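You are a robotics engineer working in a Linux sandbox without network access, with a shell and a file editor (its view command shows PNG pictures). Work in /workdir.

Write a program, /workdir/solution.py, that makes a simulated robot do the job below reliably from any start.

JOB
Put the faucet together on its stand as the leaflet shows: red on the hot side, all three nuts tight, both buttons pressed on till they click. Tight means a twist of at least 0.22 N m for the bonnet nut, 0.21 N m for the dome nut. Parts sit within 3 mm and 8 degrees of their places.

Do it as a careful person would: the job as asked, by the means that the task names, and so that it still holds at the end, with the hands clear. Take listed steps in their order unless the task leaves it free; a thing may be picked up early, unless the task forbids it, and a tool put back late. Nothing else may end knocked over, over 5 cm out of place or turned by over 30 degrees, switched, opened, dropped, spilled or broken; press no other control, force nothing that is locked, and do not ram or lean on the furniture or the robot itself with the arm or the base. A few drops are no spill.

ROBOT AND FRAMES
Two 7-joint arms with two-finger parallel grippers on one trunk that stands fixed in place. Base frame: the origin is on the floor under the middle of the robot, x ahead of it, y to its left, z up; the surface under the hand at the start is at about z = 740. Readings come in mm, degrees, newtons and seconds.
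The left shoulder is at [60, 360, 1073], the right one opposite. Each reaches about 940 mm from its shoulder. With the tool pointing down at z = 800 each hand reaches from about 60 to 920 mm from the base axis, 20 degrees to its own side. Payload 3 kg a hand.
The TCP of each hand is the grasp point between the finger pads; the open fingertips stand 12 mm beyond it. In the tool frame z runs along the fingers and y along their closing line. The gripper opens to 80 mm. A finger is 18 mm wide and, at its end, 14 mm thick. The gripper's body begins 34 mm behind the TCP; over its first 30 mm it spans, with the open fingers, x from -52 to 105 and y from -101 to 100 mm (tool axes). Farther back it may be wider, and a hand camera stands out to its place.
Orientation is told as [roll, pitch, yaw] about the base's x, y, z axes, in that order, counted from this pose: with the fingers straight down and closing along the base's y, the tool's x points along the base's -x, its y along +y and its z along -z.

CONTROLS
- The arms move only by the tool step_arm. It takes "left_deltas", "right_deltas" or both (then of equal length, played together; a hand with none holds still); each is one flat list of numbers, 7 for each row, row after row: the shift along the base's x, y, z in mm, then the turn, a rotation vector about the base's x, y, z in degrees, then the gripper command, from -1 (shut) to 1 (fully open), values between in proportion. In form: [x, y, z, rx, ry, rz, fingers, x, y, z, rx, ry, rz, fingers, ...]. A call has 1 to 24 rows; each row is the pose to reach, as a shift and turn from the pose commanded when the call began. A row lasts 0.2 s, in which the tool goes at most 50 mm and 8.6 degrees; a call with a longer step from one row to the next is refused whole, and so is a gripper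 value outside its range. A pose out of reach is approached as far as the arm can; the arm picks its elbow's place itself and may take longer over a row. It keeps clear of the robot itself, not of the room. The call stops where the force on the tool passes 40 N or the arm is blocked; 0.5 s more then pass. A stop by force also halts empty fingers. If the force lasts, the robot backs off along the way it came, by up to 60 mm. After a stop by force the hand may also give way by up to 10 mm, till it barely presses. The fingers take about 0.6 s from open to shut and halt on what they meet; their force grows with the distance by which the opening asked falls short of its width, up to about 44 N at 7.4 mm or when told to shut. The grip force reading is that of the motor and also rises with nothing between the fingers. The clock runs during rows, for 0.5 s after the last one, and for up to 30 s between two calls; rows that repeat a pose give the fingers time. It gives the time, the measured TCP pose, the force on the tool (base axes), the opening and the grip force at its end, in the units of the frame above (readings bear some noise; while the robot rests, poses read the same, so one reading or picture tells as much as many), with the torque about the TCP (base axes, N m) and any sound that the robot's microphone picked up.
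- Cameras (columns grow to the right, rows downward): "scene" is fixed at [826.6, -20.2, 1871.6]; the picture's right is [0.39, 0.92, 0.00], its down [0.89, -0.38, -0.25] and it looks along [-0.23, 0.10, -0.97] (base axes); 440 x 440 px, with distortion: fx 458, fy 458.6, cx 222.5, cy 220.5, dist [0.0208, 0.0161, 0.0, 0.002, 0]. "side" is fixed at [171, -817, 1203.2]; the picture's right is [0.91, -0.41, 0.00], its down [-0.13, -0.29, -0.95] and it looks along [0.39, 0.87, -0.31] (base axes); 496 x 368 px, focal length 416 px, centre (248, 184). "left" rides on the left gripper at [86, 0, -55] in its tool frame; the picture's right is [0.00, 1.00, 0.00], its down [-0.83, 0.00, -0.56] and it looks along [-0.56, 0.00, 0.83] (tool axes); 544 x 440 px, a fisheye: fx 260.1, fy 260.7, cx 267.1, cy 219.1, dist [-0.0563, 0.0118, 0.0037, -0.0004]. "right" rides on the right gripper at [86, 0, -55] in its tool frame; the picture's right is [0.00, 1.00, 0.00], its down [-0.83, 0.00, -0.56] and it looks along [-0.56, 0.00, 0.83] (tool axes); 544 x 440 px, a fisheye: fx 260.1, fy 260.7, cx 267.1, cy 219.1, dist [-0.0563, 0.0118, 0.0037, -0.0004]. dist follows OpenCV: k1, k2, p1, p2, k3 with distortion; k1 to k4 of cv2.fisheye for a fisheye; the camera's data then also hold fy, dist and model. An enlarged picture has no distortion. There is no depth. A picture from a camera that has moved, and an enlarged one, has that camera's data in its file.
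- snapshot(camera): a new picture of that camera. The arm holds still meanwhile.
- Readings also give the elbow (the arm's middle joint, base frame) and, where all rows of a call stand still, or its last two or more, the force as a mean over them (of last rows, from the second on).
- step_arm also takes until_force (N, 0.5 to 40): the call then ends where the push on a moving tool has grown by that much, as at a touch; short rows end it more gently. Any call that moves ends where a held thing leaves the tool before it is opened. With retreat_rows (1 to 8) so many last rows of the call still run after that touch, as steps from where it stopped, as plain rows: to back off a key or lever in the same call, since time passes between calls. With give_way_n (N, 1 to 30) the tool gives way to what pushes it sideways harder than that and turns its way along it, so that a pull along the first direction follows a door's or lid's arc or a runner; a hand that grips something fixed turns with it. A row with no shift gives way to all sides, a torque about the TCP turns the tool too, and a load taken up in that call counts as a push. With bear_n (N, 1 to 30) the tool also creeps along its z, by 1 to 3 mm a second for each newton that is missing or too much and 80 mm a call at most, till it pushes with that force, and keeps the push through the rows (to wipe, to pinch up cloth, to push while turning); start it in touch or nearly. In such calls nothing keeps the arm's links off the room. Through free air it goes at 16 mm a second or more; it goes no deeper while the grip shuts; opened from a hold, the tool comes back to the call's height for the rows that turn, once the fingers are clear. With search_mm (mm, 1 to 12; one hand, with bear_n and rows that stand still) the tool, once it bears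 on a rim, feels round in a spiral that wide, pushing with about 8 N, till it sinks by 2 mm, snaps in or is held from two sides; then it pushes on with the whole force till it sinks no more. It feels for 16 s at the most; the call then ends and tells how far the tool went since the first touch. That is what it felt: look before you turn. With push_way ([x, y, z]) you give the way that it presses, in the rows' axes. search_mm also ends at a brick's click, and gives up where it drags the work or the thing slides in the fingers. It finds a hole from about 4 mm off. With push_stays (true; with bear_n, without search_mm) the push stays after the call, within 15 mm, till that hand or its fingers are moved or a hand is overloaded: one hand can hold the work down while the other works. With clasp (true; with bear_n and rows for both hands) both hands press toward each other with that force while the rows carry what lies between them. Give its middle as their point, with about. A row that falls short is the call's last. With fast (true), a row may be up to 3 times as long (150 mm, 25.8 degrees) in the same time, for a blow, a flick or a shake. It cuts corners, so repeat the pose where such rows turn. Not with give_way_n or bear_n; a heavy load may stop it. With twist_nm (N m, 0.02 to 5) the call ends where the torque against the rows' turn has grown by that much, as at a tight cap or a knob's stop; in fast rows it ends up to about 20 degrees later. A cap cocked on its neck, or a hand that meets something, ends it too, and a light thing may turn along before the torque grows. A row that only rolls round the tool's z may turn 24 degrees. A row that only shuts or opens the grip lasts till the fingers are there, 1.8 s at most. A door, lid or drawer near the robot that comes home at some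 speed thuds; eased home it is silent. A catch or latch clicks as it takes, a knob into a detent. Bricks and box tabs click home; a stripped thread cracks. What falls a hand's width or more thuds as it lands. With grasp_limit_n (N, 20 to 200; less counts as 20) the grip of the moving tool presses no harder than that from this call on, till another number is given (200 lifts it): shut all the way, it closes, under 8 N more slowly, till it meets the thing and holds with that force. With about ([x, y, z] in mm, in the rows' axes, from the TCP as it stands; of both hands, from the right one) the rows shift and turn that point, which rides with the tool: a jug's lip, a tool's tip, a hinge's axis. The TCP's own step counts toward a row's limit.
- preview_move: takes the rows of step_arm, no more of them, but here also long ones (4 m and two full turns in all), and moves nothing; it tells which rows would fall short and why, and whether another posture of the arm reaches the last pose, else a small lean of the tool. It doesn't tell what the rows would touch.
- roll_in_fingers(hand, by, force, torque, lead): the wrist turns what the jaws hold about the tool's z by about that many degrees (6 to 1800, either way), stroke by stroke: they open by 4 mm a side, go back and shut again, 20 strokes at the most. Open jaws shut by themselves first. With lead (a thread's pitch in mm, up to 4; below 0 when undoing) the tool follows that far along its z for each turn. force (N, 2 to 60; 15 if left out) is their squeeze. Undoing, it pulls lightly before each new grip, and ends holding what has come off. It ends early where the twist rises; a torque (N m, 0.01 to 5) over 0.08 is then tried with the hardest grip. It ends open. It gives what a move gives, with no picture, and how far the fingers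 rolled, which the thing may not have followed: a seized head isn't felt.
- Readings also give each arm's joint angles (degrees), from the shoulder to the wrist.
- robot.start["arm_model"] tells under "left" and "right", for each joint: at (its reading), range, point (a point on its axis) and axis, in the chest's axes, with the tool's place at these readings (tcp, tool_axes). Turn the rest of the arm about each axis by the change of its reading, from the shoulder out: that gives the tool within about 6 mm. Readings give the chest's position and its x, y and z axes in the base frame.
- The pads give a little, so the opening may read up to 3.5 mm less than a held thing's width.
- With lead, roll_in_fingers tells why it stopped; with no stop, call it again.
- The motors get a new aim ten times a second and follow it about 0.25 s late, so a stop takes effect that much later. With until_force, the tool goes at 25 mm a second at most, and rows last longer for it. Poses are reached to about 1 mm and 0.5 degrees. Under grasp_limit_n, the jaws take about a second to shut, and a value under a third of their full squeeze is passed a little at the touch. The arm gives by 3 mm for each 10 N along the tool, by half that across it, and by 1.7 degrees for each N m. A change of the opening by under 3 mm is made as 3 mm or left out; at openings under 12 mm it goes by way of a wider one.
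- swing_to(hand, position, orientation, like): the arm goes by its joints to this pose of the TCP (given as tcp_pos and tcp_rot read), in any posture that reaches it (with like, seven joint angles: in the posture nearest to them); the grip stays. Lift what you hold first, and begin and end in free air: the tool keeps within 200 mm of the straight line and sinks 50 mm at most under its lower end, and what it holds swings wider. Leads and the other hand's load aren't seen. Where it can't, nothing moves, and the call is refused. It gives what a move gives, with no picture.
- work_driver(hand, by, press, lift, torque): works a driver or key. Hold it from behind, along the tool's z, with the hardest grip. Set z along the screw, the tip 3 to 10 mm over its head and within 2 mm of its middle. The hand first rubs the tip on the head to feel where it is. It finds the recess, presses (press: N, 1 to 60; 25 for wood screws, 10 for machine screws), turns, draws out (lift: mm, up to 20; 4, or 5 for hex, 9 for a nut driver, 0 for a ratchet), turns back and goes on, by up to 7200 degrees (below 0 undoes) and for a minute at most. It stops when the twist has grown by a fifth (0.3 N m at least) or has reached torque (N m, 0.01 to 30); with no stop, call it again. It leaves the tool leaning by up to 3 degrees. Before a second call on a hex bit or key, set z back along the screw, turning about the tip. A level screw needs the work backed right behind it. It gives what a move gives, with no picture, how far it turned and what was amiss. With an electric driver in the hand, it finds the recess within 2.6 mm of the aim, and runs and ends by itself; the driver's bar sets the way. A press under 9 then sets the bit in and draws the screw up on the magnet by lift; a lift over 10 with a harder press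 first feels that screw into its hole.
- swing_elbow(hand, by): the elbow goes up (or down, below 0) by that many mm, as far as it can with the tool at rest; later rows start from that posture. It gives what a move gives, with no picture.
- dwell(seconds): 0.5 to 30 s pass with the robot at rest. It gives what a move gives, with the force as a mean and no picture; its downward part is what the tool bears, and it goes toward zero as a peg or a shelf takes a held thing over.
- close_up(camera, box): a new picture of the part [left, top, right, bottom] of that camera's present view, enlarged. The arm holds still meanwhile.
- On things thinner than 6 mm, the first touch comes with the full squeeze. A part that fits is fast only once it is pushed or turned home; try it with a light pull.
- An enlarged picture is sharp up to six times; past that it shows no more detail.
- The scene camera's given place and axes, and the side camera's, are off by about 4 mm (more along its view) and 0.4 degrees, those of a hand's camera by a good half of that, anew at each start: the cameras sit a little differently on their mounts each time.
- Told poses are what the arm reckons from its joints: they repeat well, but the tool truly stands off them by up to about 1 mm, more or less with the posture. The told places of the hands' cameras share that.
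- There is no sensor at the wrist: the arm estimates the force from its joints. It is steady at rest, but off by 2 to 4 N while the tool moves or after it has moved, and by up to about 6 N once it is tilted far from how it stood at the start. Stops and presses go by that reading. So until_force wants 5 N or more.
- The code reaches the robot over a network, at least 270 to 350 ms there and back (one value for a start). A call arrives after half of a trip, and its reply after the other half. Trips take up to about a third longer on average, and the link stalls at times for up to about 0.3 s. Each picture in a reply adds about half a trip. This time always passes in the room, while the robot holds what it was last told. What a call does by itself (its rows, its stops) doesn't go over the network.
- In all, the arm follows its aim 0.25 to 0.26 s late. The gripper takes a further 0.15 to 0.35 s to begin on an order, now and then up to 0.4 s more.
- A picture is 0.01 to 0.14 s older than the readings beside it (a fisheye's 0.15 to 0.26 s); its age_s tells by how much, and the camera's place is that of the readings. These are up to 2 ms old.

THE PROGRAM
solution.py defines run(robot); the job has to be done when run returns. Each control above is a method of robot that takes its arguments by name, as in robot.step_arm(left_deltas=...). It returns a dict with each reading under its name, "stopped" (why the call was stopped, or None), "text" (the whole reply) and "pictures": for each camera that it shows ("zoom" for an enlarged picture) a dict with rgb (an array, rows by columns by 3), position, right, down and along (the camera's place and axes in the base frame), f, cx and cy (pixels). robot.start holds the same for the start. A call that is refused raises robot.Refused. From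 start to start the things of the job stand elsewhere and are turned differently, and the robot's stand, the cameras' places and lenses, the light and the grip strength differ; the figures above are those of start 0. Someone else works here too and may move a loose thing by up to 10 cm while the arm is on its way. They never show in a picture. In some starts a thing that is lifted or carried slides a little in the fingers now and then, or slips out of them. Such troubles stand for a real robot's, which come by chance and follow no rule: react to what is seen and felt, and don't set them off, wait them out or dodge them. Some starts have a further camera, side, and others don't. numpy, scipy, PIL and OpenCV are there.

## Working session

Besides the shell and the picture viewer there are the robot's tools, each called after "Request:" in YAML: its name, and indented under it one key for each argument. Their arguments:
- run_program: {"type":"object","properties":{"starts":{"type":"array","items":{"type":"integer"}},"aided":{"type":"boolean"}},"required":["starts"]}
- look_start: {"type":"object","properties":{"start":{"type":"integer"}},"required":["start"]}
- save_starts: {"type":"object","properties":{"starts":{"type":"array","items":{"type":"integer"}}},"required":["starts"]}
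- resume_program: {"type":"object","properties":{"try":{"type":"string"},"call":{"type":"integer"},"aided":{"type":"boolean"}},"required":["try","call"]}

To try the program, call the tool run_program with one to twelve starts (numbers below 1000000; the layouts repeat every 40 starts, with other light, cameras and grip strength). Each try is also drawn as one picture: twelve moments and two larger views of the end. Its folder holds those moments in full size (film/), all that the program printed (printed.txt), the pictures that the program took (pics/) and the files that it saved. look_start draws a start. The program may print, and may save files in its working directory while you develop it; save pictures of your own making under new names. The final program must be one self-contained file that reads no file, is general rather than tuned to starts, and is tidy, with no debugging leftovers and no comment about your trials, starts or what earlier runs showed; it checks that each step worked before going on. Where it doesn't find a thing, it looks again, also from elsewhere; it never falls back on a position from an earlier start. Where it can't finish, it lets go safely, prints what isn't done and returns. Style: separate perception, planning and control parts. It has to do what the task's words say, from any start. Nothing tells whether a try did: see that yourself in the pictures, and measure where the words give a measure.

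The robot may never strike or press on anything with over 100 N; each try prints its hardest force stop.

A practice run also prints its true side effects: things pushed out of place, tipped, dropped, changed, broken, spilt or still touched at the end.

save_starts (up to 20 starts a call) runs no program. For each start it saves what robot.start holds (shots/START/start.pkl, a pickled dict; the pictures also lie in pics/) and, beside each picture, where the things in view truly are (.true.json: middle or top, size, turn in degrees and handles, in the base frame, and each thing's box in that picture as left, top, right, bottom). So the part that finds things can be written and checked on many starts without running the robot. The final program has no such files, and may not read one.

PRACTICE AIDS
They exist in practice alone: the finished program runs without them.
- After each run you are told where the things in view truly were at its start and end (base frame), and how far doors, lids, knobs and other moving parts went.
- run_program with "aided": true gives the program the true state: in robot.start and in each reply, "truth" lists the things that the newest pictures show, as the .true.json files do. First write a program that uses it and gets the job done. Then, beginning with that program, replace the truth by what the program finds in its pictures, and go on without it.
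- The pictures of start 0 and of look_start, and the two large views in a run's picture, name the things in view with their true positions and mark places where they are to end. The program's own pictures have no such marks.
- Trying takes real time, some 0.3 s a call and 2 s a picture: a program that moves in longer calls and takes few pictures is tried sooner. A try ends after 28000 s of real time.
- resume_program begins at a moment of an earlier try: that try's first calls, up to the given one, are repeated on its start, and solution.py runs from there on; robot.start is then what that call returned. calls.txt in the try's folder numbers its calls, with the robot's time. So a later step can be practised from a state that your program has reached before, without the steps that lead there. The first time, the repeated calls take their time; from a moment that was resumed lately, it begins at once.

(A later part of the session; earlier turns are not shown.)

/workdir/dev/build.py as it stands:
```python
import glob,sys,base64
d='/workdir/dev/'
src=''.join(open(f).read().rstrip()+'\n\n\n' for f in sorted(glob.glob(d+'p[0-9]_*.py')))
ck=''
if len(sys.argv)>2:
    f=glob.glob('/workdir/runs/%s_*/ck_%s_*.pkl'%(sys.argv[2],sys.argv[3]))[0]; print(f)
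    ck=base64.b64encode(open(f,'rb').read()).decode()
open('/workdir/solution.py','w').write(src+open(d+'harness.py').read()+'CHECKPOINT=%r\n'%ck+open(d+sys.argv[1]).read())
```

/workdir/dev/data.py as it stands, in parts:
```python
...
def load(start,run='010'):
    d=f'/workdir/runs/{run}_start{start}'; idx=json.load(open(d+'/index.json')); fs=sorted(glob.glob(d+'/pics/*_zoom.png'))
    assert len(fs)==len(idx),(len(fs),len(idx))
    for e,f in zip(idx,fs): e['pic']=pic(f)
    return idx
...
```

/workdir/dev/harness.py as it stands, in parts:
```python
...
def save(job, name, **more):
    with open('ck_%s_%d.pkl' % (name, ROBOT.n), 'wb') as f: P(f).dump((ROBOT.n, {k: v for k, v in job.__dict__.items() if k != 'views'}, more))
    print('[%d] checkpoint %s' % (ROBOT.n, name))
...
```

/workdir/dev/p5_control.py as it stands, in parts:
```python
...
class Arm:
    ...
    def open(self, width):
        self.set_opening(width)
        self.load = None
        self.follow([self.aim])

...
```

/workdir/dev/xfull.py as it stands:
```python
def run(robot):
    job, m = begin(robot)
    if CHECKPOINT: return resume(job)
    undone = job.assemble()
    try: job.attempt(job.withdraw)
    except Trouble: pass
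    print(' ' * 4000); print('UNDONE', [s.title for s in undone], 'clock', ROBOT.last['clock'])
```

```bash
cd /workdir/runs; for d in 042*; do echo == $d; grep -a "^/\|dropped\|Trouble" $d/printed.txt | cut -c1-140; done
```

```text
== 042_start1
/workdir/runs/042_start1
[60] dropped red cartridge [([389.0, 284.0, 750.0], 90)] (380, np.int64(240))
[77] dropped trim sleeve [([604.0, -243.0, 755.0], 0), ([454.0, 13.0, 755.0], 180)] (470, np.int64(-120))
[93] dropped blue cartridge [([425.0, -226.0, 750.0], 90)] (380, np.int64(-360))
Trouble the valve seat is not where it was
[114] dropped deck plate [([347.0, -172.0, 747.0], 0)] (380, np.int64(-120))
Trouble the dome nut is not where it was
[142] dropped handle [([613.0, -321.0, 752.0], 0), ([11112.0, -4851.0, -59998.0], 81)] (470, np.int64(-360))
[160] dropped bonnet nut [([468.0, 98.0, 748.0], 0), ([789.0, 110.0, 748.0], 0)] (470, np.int64(120))
[178] dropped red button [([345.0, 99.0, 745.0], 180)] (380, np.int64(120))
[195] dropped valve seat [([407.0, -270.0, 745.0], 180), ([424.0, 24.0, 745.0], 0)] (380, np.int64(-480))
[212] dropped bonnet nut [] (470, np.int64(360))
[229] dropped trim sleeve [] (470, np.int64(-240))
[246] dropped handle [] (380, np.int64(-240))
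[262] dropped blue button [] (470, np.int64(-480))
[279] dropped gasket [] (380, np.int64(480))
[300] dropped lift rod [] (380, np.int64(0))
== 042_start2
/workdir/runs/042_start2
[63] dropped handle [([579.0, -272.0, 752.0], 0), ([386.0, -265.0, 752.0], 0)] (380, np.int64(-240))
[81] dropped bonnet nut [([515.0, -59.0, 748.0], 0), ([478.0, 413.0, 748.0], 180)] (470, np.int64(480))
[99] dropped handle [([474.0, -500.0, 752.0], 0), ([386.0, -265.0, 752.0], 0)] (470, np.int64(-480))
[117] dropped blue cartridge [([447.0, 261.0, 750.0], 90)] (470, np.int64(240))
[134] dropped bonnet nut [] (380, np.int64(-360))
[152] dropped red cartridge [] (380, np.int64(480))
Trouble the fingers missed the deck plate
[180] dropped valve seat [] (380, np.int64(360))
[197] dropped trim sleeve [] (380, np.int64(-120))
[213] dropped dome nut [] (380, np.int64(120))
[230] dropped valve seat [] (470, np.int64(0))
[246] dropped blue button [] (380, np.int64(-480))
[262] dropped red button [] (470, np.int64(-360))
[279] dropped trim sleeve [] (380, np.int64(0))
[296] dropped gasket [] (470, np.int64(120))
[317] dropped lift rod [] (470, np.int64(-120))
== 042_start3
/workdir/runs/042_start3
[59] dropped valve seat [([414.0, 480.0, 745.0], 0), ([608.0, 210.0, 745.0], 0)] (380, np.int64(480))
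[75] dropped handle [([708.0, -354.0, 752.0], 0), ([420.0, 3.0, 752.0], 0)] (380, np.int64(0))
[90] dropped deck plate [([397.0, 289.0, 747.0], 0)] (380, np.int64(240))
[105] dropped blue cartridge [([543.0, 490.0, 750.0], 90)] (470, np.int64(480))
[121] dropped handle [([432.0, -247.0, 752.0], 0), ([420.0, 3.0, 752.0], 0)] (380, np.int64(-240))
[136] dropped red cartridge [([298.0, 123.0, 750.0], 90)] (380, np.int64(120))
[151] dropped trim sleeve [] (470, np.int64(-480))
[167] dropped valve seat [] (470, np.int64(120))
[183] dropped dome nut [] (470, np.int64(-360))
[199] dropped bonnet nut [] (470, np.int64(240))
[215] dropped bonnet nut [] (380, np.int64(360))
[231] dropped blue button [] (380, np.int64(-480))
[248] dropped trim sleeve [] (470, np.int64(360))
[264] dropped red button [] (380, np.int64(-120))
Trouble step_arm was refused: row 1 steps farther than a row can; nothing moved
    raise Trouble(f'{name} was refused: {refusal}') from refusal
<run_path>.Trouble: step_arm was refused: row 1 steps farther than a row can; nothing moved
    raise Trouble(f'{name} was refused: {refusal}') from refusal
<run_path>.Trouble: step_arm was refused: row 1 steps farther than a row can; nothing moved
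```

```bash
cd /workdir/runs; tail -4 042_start3/replies.txt | cut -c1-400; grep -a -A3 "pick deck plate" 042_start2/printed.txt | cut -c1-200;  grep -a -B1 "not where" 042_start1/printed.txt | cut -c1-200; cat > /tmp/v.py <<'E'
import pickle,cv2,numpy as np
from PIL import Image
rows=[]
for s in (1,2):
    D=pickle.load(open(f'/workdir/runs/042_start{s}/drops.pkl','rb')); V=[d for d in D['data'] if d['tag']=='survey']; print(len(D['data']))
    rows.append(np.hstack([cv2.resize(V[i]['rgb'],(544,544)) for i in (4,7,3,0)]))
Image.fromarray(np.vstack(rows)).save('/tmp/m1.png')
E
python /tmp/v.py
```

```text
274 close_up l rows0 [] {'box': [83, 76, 447, 440]} -> None None FNone oNone 
   truth []
275 step_arm l rows2 [0.0, 0.0, 30.0, 0.0, 0.0, 0.0, -1.0] {} -> [735.8, 280.3, 800.4] [-0.2, 0.6, -98.6] F[0.4, 0.1, -4.0] o54.5 
276 step_arm l rows17 [-165.9, -400.3, 109.7, -0.3, -0.5, 98.6, -1.0] {} -> [594.3, -61.5, 909.4] [0.1, 0.0, -14.5] F[0.9, 0.7, -1.5] o54.5 left hand out of reach, approached as far as the arm can: row 15 (row 15: joint 1 at its end (1 is at the shoulder); short by 29.0 mm and 7.0 degrees)
[152] pick deck plate@[452.8 115.2 742.3] y-15.1 t0.3 s0.74 left yaw -105 lean 0 cost 0.80
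Trouble the fingers missed the deck plate
[163] pick valve seat@[630.9  61.1 740. ] y0.0 t0.0 s0.70 left yaw -75 lean 0 cost 0.96
[172]   gripped 17.00 41.4
[93] pick valve seat@[431.6  14.1 740. ] y-0.0 t0.0 s0.69 left yaw -90 lean 0 cost 0.73
Trouble the valve seat is not where it was
--
[114] pick dome nut@[ 748.9 -148.4  740. ] y-0.0 t0.0 s0.67 right yaw 15 lean 0 cost 1.31
Trouble the dome nut is not where it was
8
8
```

View /tmp/m1.png

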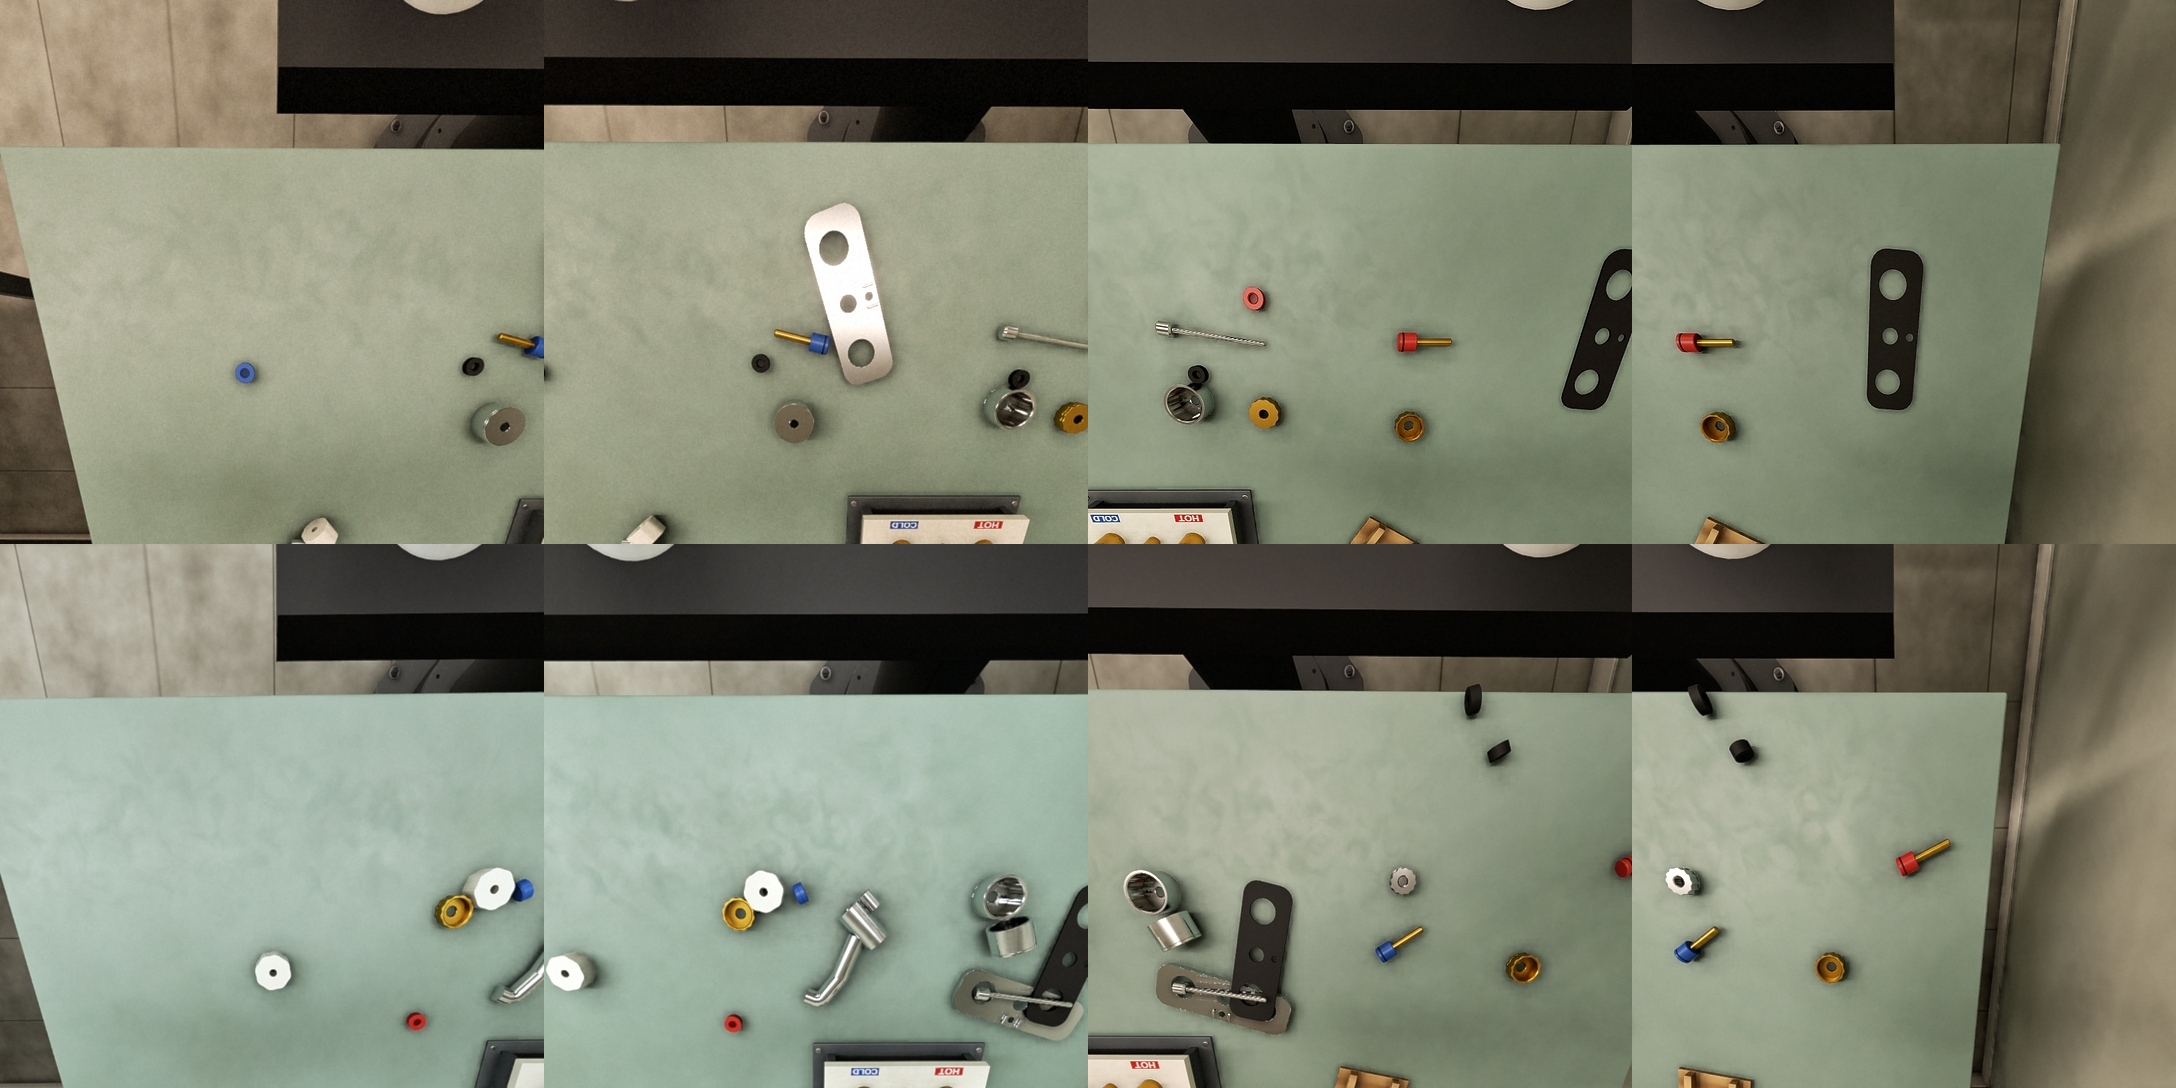

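```bash
cd /workdir/runs; awk '/^[0-9]/{n=$1} n>=156&&n<=162' 042_start2/replies.txt | grep -v "^[0-9]* close_up\|truth" | cut -c1-260; python - <<'E'
import pickle,glob,numpy as np
st=pickle.load(open(glob.glob('/workdir/shots/*/start.pkl')[0],'rb'))
for h in ('left','right'): print(st['arm_model'][h]['range'], st['arm_model'][h]['axis'][0], st['arm_model'][h]['at'])
E
grep -ah "out of reach" 04*/replies.txt | cut -c1-330 | head; grep -a -B8 "set down at \[ 390. -140" 041_start9/printed.txt | grep pick | cut -c1-120
```

```text
156 step_arm l rows4 [0.7, 0.6, -136.1, -0.5, -0.4, -0.1, 0.7] {} -> [456.5, 114.0, 773.6] [0.5, 0.0, -105.3] F[0.7, -1.2, 1.1] o66.9 
158 step_arm l rows1 [0.2, 0.5, 0.1, -0.1, 0.2, 0.0, 0.7] {} -> [456.5, 115.3, 773.7] [0.5, 0.0, -105.3] F[1.0, -1.5, 1.1] o66.9 
159 step_arm l rows5 [0.2, -0.3, -18.7, -0.1, 0.1, 0.0, 0.7] {'until_force': 12} -> [457.5, 114.6, 755.1] [0.5, 0.0, -105.3] F[0.2, -1.9, 1.5] o66.9 
160 step_arm l rows1 [0.0, 0.0, 0.0, 0.0, 0.0, 0.0, -1.0] {'grasp_limit_n': 200.0} -> [457.4, 114.5, 755.1] [0.2, -0.1, -105.3] F[0.7, -2.2, 0.9] o0.0 
161 step_arm l rows1 [0.0, 0.0, 0.0, 0.0, 0.0, 0.0, 0.8] {} -> [457.4, 114.5, 755.1] [0.2, -0.1, -105.3] F[0.7, -2.3, 0.9] o69.6 
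162 step_arm l rows8 [0.0, 0.0, 155.2, 0.0, 0.0, 0.0, 0.8] {} -> [457.3, 114.6, 910.3] [0.2, -0.1, -105.3] F[1.1, -1.8, 1.5] o69.6 
[[-164.0, 164.0], [-99.0, 99.0], [-164.0, 164.0], [6.0, 174.0], [-164.0, 164.0], [-33.0, 179.0], [-209.0, 119.0]] [0.0, 0.0, -1.0] [4.81, -20.0, 6.57, 128.6, 2.37, 71.31, 10.22]
[[-164.0, 164.0], [-99.0, 99.0], [-164.0, 164.0], [6.0, 174.0], [-164.0, 164.0], [-33.0, 179.0], [-209.0, 119.0]] [0.0, 0.0, 1.0] [9.64, 6.17, 4.73, 103.09, -0.6, 70.78, 14.5]
276 step_arm l rows17 [-165.9, -400.3, 109.7, -0.3, -0.5, 98.6, -1.0] {} -> [594.3, -61.5, 909.4] [0.1, 0.0, -14.5] F[0.9, 0.7, -1.5] o54.5 left hand out of reach, approached as far as the arm can: row 15 (row 15: joint 1 at its end (1 is at the shoulder); short by 29.0 mm and 7.0 degrees)
[196] pick valve seat@[845.6 -41.9 740. ] y-0.0 t0.0 s0.52 right yaw 30 lean 28 cost 6.85
```

```bash
cd /workdir/dev; wc -l p*.py harness.py build.py xfull.py; ls
```

```text
  169 p1_geometry.py
  198 p2_shapes.py
  425 p3_perception.py
  403 p4_planning.py
  195 p5_control.py
  403 p6_job.py
   91 harness.py
    8 build.py
    7 xfull.py
 1899 total
base0.py
base1.py
build.py
cal.pkl
data.py
e1.py
e2.py
e3.py
e4.py
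e5.py
e6.py
fit0.py
harness.py
lib.py
meas.py
mkscenes.py
off.py
p1_geometry.py
p2_shapes.py
p3_perception.py
p4_planning.py
p5_control.py
p6_job.py
scenes.pkl
slides.py
smoke.py
stands.txt
summ.sh
t1.py
t10.py
t11.py
t12.py
t13.py
t14.py
t15.py
t16.py
t17.py
t2.py
t20.py
t21.py
t22.py
t23.py
t3.py
t4.py
t5.py
t6.py
t7.py
t8.py
t9.py
viz.py
x1.py
x2.py
x3.py
x40.py
xfull.py
```

```bash
cd /workdir/dev; cat p1_geometry.py p2_shapes.py
```

```text
"""Put a two-handle faucet together on its stand, in the leaflet's order.

Parts of the program: geometry, shapes (the parts' drawings), perception (finding
shapes in the hand cameras' pictures), planning (grasps that are free and in reach),
control (the arms' motions) and the job's steps.  Units: mm, degrees, N and N m.
"""
from dataclasses import dataclass, field, replace
from functools import cached_property

import cv2
import numpy as np
from scipy.spatial import cKDTree
from scipy.spatial.transform import Rotation

# ======================================================================== geometry

X, Y, Z = np.eye(3)
TOOL_DOWN = np.diag([-1.0, 1.0, -1.0])


def unit(v):
    v = np.asarray(v, float)
    return v / np.maximum(np.linalg.norm(v, axis=-1, keepdims=True), 1e-9)


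def turn(rotvec):
    """The rotation matrix of a rotation vector in degrees."""
    return Rotation.from_rotvec(rotvec, degrees=True).as_matrix()


def rotvec_of(rotation):
    return Rotation.from_matrix(rotation).as_rotvec(degrees=True)


def turn_between(a, b):
    """The least rotation that takes direction a to direction b."""
    axis = np.cross(a, b)
    return turn(unit(axis) * np.degrees(np.arctan2(np.linalg.norm(axis), np.dot(a, b))))


def frame(position=(0, 0, 0), rotation=None):
    pose = np.eye(4)
    pose[:3, 3] = position
    if rotation is not None:
        pose[:3, :3] = rotation
    return pose


def inverse(pose):
    return frame(-pose[:3, 3] @ pose[:3, :3], pose[:3, :3].T)


def carry(pose, points):
    """Points of a frame, told in that frame's parent."""
    return np.asarray(points, float) @ pose[:3, :3].T + pose[:3, 3]


def shifted(pose, shift):
    return frame(pose[:3, 3] + shift, pose[:3, :3])


def at_height(pose, z):
    return shifted(pose, Z * (z - pose[2, 3]))


def heading(direction):
    return np.degrees(np.arctan2(direction[1], direction[0]))


def tilt_of(pose):
    return np.degrees(np.arccos(np.clip(pose[2, 2], -1, 1)))


def apart(a, b):
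    """The level distance between two poses."""
    return np.linalg.norm(a[:2, 3] - b[:2, 3])


def wrap(angle, period=360.0):
    return (angle + period / 2) % period - period / 2


def ramp(value, low, high):
    return np.clip((value - low) / (high - low), 0, 1)


class Cylinder:
    def __init__(self, start, end, radius):
        self.start, self.end, self.radius = np.array(start, float), np.array(end, float), radius
        self.length = np.linalg.norm(self.end - self.start)
        self.axis = unit(self.end - self.start)
        bulge = radius * np.sqrt(np.maximum(1 - self.axis ** 2, 0))
        self.bounds = np.minimum(self.start, self.end) - bulge, np.maximum(self.start, self.end) + bulge

    def distance(self, points):
        offset = points - (self.start + self.end) / 2
        along = offset @ self.axis
        out = np.sqrt(np.maximum(np.sum(offset ** 2, -1) - along ** 2, 0)) - self.radius
        past = np.abs(along) - self.length / 2
        return np.hypot(np.maximum(out, 0), np.maximum(past, 0)) + np.minimum(np.maximum(out, past), 0)

    def skin(self, spacing):
        rings = [(self.radius, z) for z in np.linspace(0, self.length, int(self.length / spacing) + 2)]
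        rings += [(r, z) for r in np.arange(1, self.radius, spacing) for z in (0, self.length)]
        points = np.vstack([circle(r, z, count=max(6, int(6.3 * r / spacing)))[0] for r, z in rings])
        return carry(frame(self.start, turn_between(Z, self.axis)), points)

    def outline(self, eye):
        """The two straight edges that an eye sees at the cylinder's sides."""
        toward = eye - self.start - self.axis * ((eye - self.start) @ self.axis)
        near = min(self.radius / max(np.linalg.norm(toward), 1e-6), 1.0)
        across = np.cross(self.axis, unit(toward)) * np.sqrt(1 - near ** 2)
        sides = [self.radius * (unit(toward) * near + way * across) for way in (1, -1)]
        return [line(self.start + side, self.end + side, 2.5) for side in sides]


class Box:
    def __init__(self, low, high):
        self.bounds = self.low, self.high = np.array(low, float), np.array(high, float)

    def distance(self, points):
        past = np.maximum(self.low - points, points - self.high)
        return np.linalg.norm(np.maximum(past, 0), axis=-1) + np.minimum(past.max(-1), 0)

    def skin(self, spacing):
        ticks = [np.linspace(a, b, int((b - a) / spacing) + 2) for a, b in zip(self.low, self.high)]
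        points = np.stack(np.meshgrid(*ticks), -1).reshape(-1, 3)
        return points[self.distance(points) > -1e-6]


def line(start, end, spacing=4.0):
    """An edge, as points and their tangents."""
    start, end = np.array(start, float), np.array(end, float)
    count = max(2, int(np.linalg.norm(end - start) / spacing))
    steps = (np.arange(count)[:, None] + 0.5) / count
    return start + steps * (end - start), np.tile(unit(end - start), (count, 1))


def loop(points):
    return points, unit(np.roll(points, -1, 0) - np.roll(points, 1, 0))


def circle(radius, z, x=0.0, y=0.0, count=36, lobes=0, depth=0.0):
    angle = (np.arange(count) + 0.5) * 2 * np.pi / count
    radius = radius - depth * (1 + np.cos(lobes * angle)) / 2
    return loop(np.stack([x + radius * np.cos(angle), y + radius * np.sin(angle), z + 0 * angle], 1))


def rectangle(x0, x1, y0, y1, z, spacing=4.0, corner=0.0):
    return [line((x0 + corner, y, z), (x1 - corner, y, z), spacing) for y in (y0, y1)] + \
           [line((x, y0 + corner, z), (x, y1 - corner, z), spacing) for x in (x0, x1)]


def patch(x0, x1, y0, y1, z, spacing=3.0):
    """Points that fill a level rectangle."""
    xs, ys = np.meshgrid(np.arange(x0 + 1, x1, spacing), np.arange(y0 + 1, y1, spacing))
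    return np.stack([xs.ravel(), ys.ravel(), np.full(xs.size, float(z))], 1)


def band(inner, outer, z, x=0.0, y=0.0):
    """Points that fill a level ring."""
    return np.vstack([circle(r, z, x, y, max(8, int(3 * r)))[0] for r in np.arange(inner, outer + 0.1, 1.5)])


def border(x0, x1, y0, y1, z):
    """Points just outside a level rectangle."""
    return np.vstack([edge[0] for gap in (4, 7) for edge in rectangle(x0 - gap, x1 + gap, y0 - gap, y1 + gap, z)])


# ========================================================================== shapes

TABLE_Z = 740.0
DECK_HEIGHT = 50.0
VALVE_Y, VALVE_TOP, POST_TOP, ROD_X = 51.0, 30.0, 75.0, 22.0


@dataclass(eq=False)
class Shape:
    """A rigid thing in its own frame: z is up and 0 at its foot."""
    name: str
    solids: list
    edges: list = field(default_factory=list)      # sharp edges, as points and tangents
    barrels: list = field(default_factory=list)    # cylinders whose sides show as edges
    paint: list = field(default_factory=list)      # (colour, weight, points); below 0: not that colour
    period: float = 0.0                            # it looks the same after this turn; 0 if round
    rests: tuple = (frame(),)                      # its poses when it lies at the table's origin
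    spacing: float = 4.0                           # of the points that stand for its surface
    leans: bool = False                            # it is long enough to lie half on something else

    @cached_property
    def skin(self):
        return np.vstack([solid.skin(self.spacing) for solid in self.solids])

    @cached_property
    def middle(self):
        """The middle of its main colour, else of its body."""
        points = self.paint[0][2] if self.paint else self.skin
        return (points.min(0) + points.max(0)) / 2

    @cached_property
    def height(self):
        return self.skin[:, 2].max()

    @cached_property
    def radius(self):
        return np.linalg.norm(self.skin[:, :2], axis=1).max()

    @cached_property
    def span(self):
        """How far round its middle a picture of it should reach."""
        return np.abs(self.skin - self.middle).max() + 14

    def distance(self, points):
        return np.min([solid.distance(points) for solid in self.solids], axis=0)

    def outline(self, eye):
        curves = self.edges + [edge for barrel in self.barrels for edge in barrel.outline(eye)]
        return np.vstack([curve[0] for curve in curves]), np.vstack([curve[1] for curve in curves])


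def upright(radius, low, high, x=0.0, y=0.0):
    return Cylinder((x, y, low), (x, y, high), radius)


def disc_paint(colour, inner, outer, z):
    return [(colour, 1.0, band(inner + 1.5, outer - 1.5, z)), (colour, -1.0, band(outer + 4, outer + 7, z))]


def make_stand():
    """Its origin is where the post meets the deck; the hot side is +y and the spout points to -x."""
    valves = [upright(13.8, 0, VALVE_TOP, y=y) for y in (VALVE_Y, -VALVE_Y)]
    hot, cold = (-40.5, -29.7, 34.2, 67.9, 0), (-40.5, -29.7, -67.9, -34.2, 0)
    deck = (-42.2, 46, -100, 100, 0)
    blank = patch(*deck, spacing=5)
    return Shape(
        'stand',
        [Box((-42.2, -100, -10), (46, 100, 0)), Box((-35, -90, -46), (39, 90, -10)),
         Box((-52, -115, -50), (52, 115, -45)), upright(7.9, 0, 63), upright(5, 63, POST_TOP), *valves],
        rectangle(*deck) + rectangle(*hot, 2) + rectangle(*cold, 2),
        [upright(7.8, 14, 58)] + [upright(13.75, 13, 27, y=y) for y in (VALVE_Y, -VALVE_Y)],
        [('white', 0.6, blank[(np.abs(blank[:, 0] - 2) > 22) | (np.abs(blank[:, 1]) > 75)]),
         ('white', -0.6, border(*deck)), ('red', 0.25, patch(*hot)), ('blue', 0.25, patch(*cold)),
         ('brass', 0.2, np.vstack([band(1, 9, 0, y=y) for y in (VALVE_Y, 0, -VALVE_Y)]))],
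        360, (frame(Z * DECK_HEIGHT),))


def make_strip(name, colour, thickness, ribs=()):
    """The gasket and the deck plate: the origin is the middle hole, and the small hole lies at +x."""
    holes = [(14.7, 0, VALVE_Y), (14.7, 0, -VALVE_Y), (8.7, 0, 0), (4.0, ROD_X, 0)]
    outer = (-24, 31, -83, 83, thickness)
    face = patch(-22, 30, -78, 79, thickness)
    for radius, x, y in holes:
        face = face[np.hypot(face[:, 0] - x, face[:, 1] - y) > radius + 1.5]
    return Shape(
        name, [Box((-24, -83, 0), (31, 83, thickness)), *ribs],
        rectangle(*outer, corner=16) + [circle(r, thickness, x, y, 32 if r > 5 else 20) for r, x, y in holes],
        [], [(colour, 1.0, face), (colour, -0.5, border(*outer)),
             (colour, -0.5, np.vstack([band(1, 10, thickness, y=y) for y in (VALVE_Y, -VALVE_Y)]))],
        360, leans=True)


def make_cartridge(colour):
    return Shape(
        colour + ' cartridge', [upright(9.9, 0, 20), upright(4, 20, 59)],
        [circle(9.8, 19.3), circle(3.9, 58.2, count=16)],
        [upright(9.9, 9, 19), upright(4, 24, 57)], disc_paint(colour, 2.5, 10, 16))


def make_button(colour):
    return Shape(colour + ' button', [upright(10.9, 0, 9.3), upright(9.4, 9.3, 11)],
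                 [circle(9.4, 11), circle(10.9, 9.3), circle(10.9, 4.8), circle(10.9, 0)],
                 [upright(10.9, 1, 9)], disc_paint(colour, -0.5, 11, 9))


def make_spout():
    """Its origin is under the hub; the outlet is at -x and the lift rod's guide at +x."""
    bends = [(-13, 0, 29.3), (-60, 0, 50.5), (-95, 0, 55.7), (-105, 0, 38)]
    tubes = [Cylinder(a, b, 9.8) for a, b in zip(bends, bends[1:])]
    solids = [upright(15, 0, 49), upright(7.5, 0, 19, ROD_X), *tubes]
    plane = patch(-130, 45, -15, 85, 0, 2.0)[:, [0, 2, 1]]
    gap = np.min([solid.distance(plane) for solid in solids], axis=0)
    rests = tuple(frame(Z * 15, turn(Y * -3.3) @ turn(X * way)) for way in (90, -90))
    return Shape(
        'spout', solids, [circle(15, 0), circle(15, 49), circle(8.1, 49, count=24),
                          circle(7.5, 0, ROD_X, count=16), circle(7.5, 19, ROD_X, count=16)],
        solids, [('pale', 1.0, plane[gap < -3]), ('pale', -1.0, plane[(gap > 3) & (gap < 9)])], 360, rests, leans=True)


STAND = make_stand()
GASKET = make_strip('gasket', 'black', 3)
PLATE = make_strip('deck plate', 'pale', 9, [Box((18, y - 1.5, 9), (30, y + 1.5, 14)) for y in (-10, 10)])
SEAT = Shape('valve seat', [upright(9.9, 0, 10)], [circle(9.8, 9.7), circle(9.8, 0.3), circle(4.9, 10, count=20)],
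             [upright(9.9, 1, 9)], disc_paint('black', 3, 10, 6))
CARTRIDGES = {colour: make_cartridge(colour) for colour in ('red', 'blue')}
BONNET = Shape('bonnet nut', [upright(17, 0, 16)],
               [circle(18, 15.7, count=72, lobes=12, depth=1.2), circle(5.3, 15.7, count=24)],
               [], disc_paint('brass', 6, 17, 16), 30)
SPOUT = make_spout()
DOME = Shape('dome nut', [upright(14, 0, 14.8), upright(11, 14.8, 18)],
             [circle(11, 18), circle(14, 14.8), circle(13.8, 0)], [], disc_paint('pale', -0.5, 13, 16))
SLEEVE = Shape('trim sleeve', [upright(22.4, 0, 30)], [circle(22.2, 29.8, count=60), circle(5.3, 30, count=24)],
               [], disc_paint('pale', 6, 22, 30))
HANDLE = Shape('handle', [upright(20.5, 0, 24)],
               [circle(21, 23.8, count=64, lobes=8, depth=1.2), circle(4.5, 24, count=24)],
               [], disc_paint('pale', 5, 20, 24), 45)
BUTTONS = {colour: make_button(colour) for colour in ('red', 'blue')}
ROD = Shape('lift rod', [upright(2.6, 0, 100.7), upright(7.3, 100.7, 113.5), upright(5.5, 113.5, 116)],
            [circle(2.6, 0), circle(7.3, 100.7), circle(7.3, 113.5), circle(5.5, 116)],
            [upright(2.6, 2, 98), upright(7.3, 102, 113)])
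ROD_SOCKET = np.array([55.0, 0.0, 12.0])
HOLDER = Shape('rod holder', [Box((-75, -30, 0), (75, 30, 10)), upright(12, 10, 38, ROD_SOCKET[0]),
                              upright(7, 10, 33, -20.5)],
               [*rectangle(-75, 75, -30, 30, 10), circle(12, 38, ROD_SOCKET[0]), circle(7, 33, -20.5)], [],
               [('dark', 1.0, patch(-74, 75, -29, 30, 10)), ('dark', -1.0, border(-75, 75, -30, 30, 10))], 360)
RACK = Shape('rack', [Box((-75, -50, 0), (75, 50, 6))] + [Box((-75, y - 5, 6), (75, y + 5, 18)) for y in (-30, 30)],
             rectangle(-75, 75, -50, 50, 6) + [edge for y in (-30, 30) for edge in rectangle(-75, 75, y - 5, y + 5, 18)],
             [], [('brass', 1.0, patch(-74, 75, -49, 50, 8)), ('brass', -1.0, border(-75, 75, -50, 50, 8))], 180)
LEAFLET = Shape('leaflet', [Box((0, -210, 0), (4, 210, 300))],
                [line((0, -210, 0), (0, 210, 0), 8)] + [line((0, y, 0), (0, y, 90)) for y in (-210, 210)], [],
                [('white', 1.0, patch(2, 14, -205, 205, 0)[:, [2, 1, 0]]),
                 ('white', -0.7, patch(-28, -6, -205, 205, 0)[:, [2, 1, 0]]),
                 ('white', -0.3, np.vstack([patch(2, 14, y, y + 24, 0) for y in (-240, 216)])[:, [2, 1, 0]])],
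                360, (frame(Z * 2, turn(Y * 35)),), spacing=12)

LOOSE_PARTS = {GASKET: 1, PLATE: 1, SEAT: 2, CARTRIDGES['red']: 1, CARTRIDGES['blue']: 1, BONNET: 2, SPOUT: 1,
               DOME: 1, SLEEVE: 2, HANDLE: 2, BUTTONS['red']: 1, BUTTONS['blue']: 1}


@dataclass(eq=False)
class Thing:
    shape: Shape
    pose: np.ndarray
    score: float = 0.0

    @property
    def position(self):
        return self.pose[:3, 3]

    @property
    def skin(self):
        return carry(self.pose, self.shape.skin)

    @property
    def middle(self):
        return carry(self.pose, self.shape.middle)

    def distance(self, points):
        return self.shape.distance(carry(inverse(self.pose), points))


FINGERTIP = 12.0
PALM = [Box((-20, -101, -62), (20, 101, -35)), Box((-29, -102, -112), (29, 102, -62)),
        Box((-53, -15, -86), (-28, 15, -45)), Box((73, -16, -88), (111, 16, -49)), Box((28, -8, -102), (76, 8, -70)),
        upright(55, -260, -112)]


def gripper(opening):
    """The hand's shape in the tool frame."""
    fingers = []
    for way in (1, -1):
        for width, inner, outer, back, front in ((9, 0, 14.5, -9, FINGERTIP), (10.5, 6, 21, -18, -9),
                                                 (11, 10, 27, -36, -18)):
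            near, far = sorted(way * (opening / 2 + y) for y in (inner, outer))
            fingers.append(Box((-width, near, back), (width, far, front)))
    return Shape('gripper', fingers + PALM)
```

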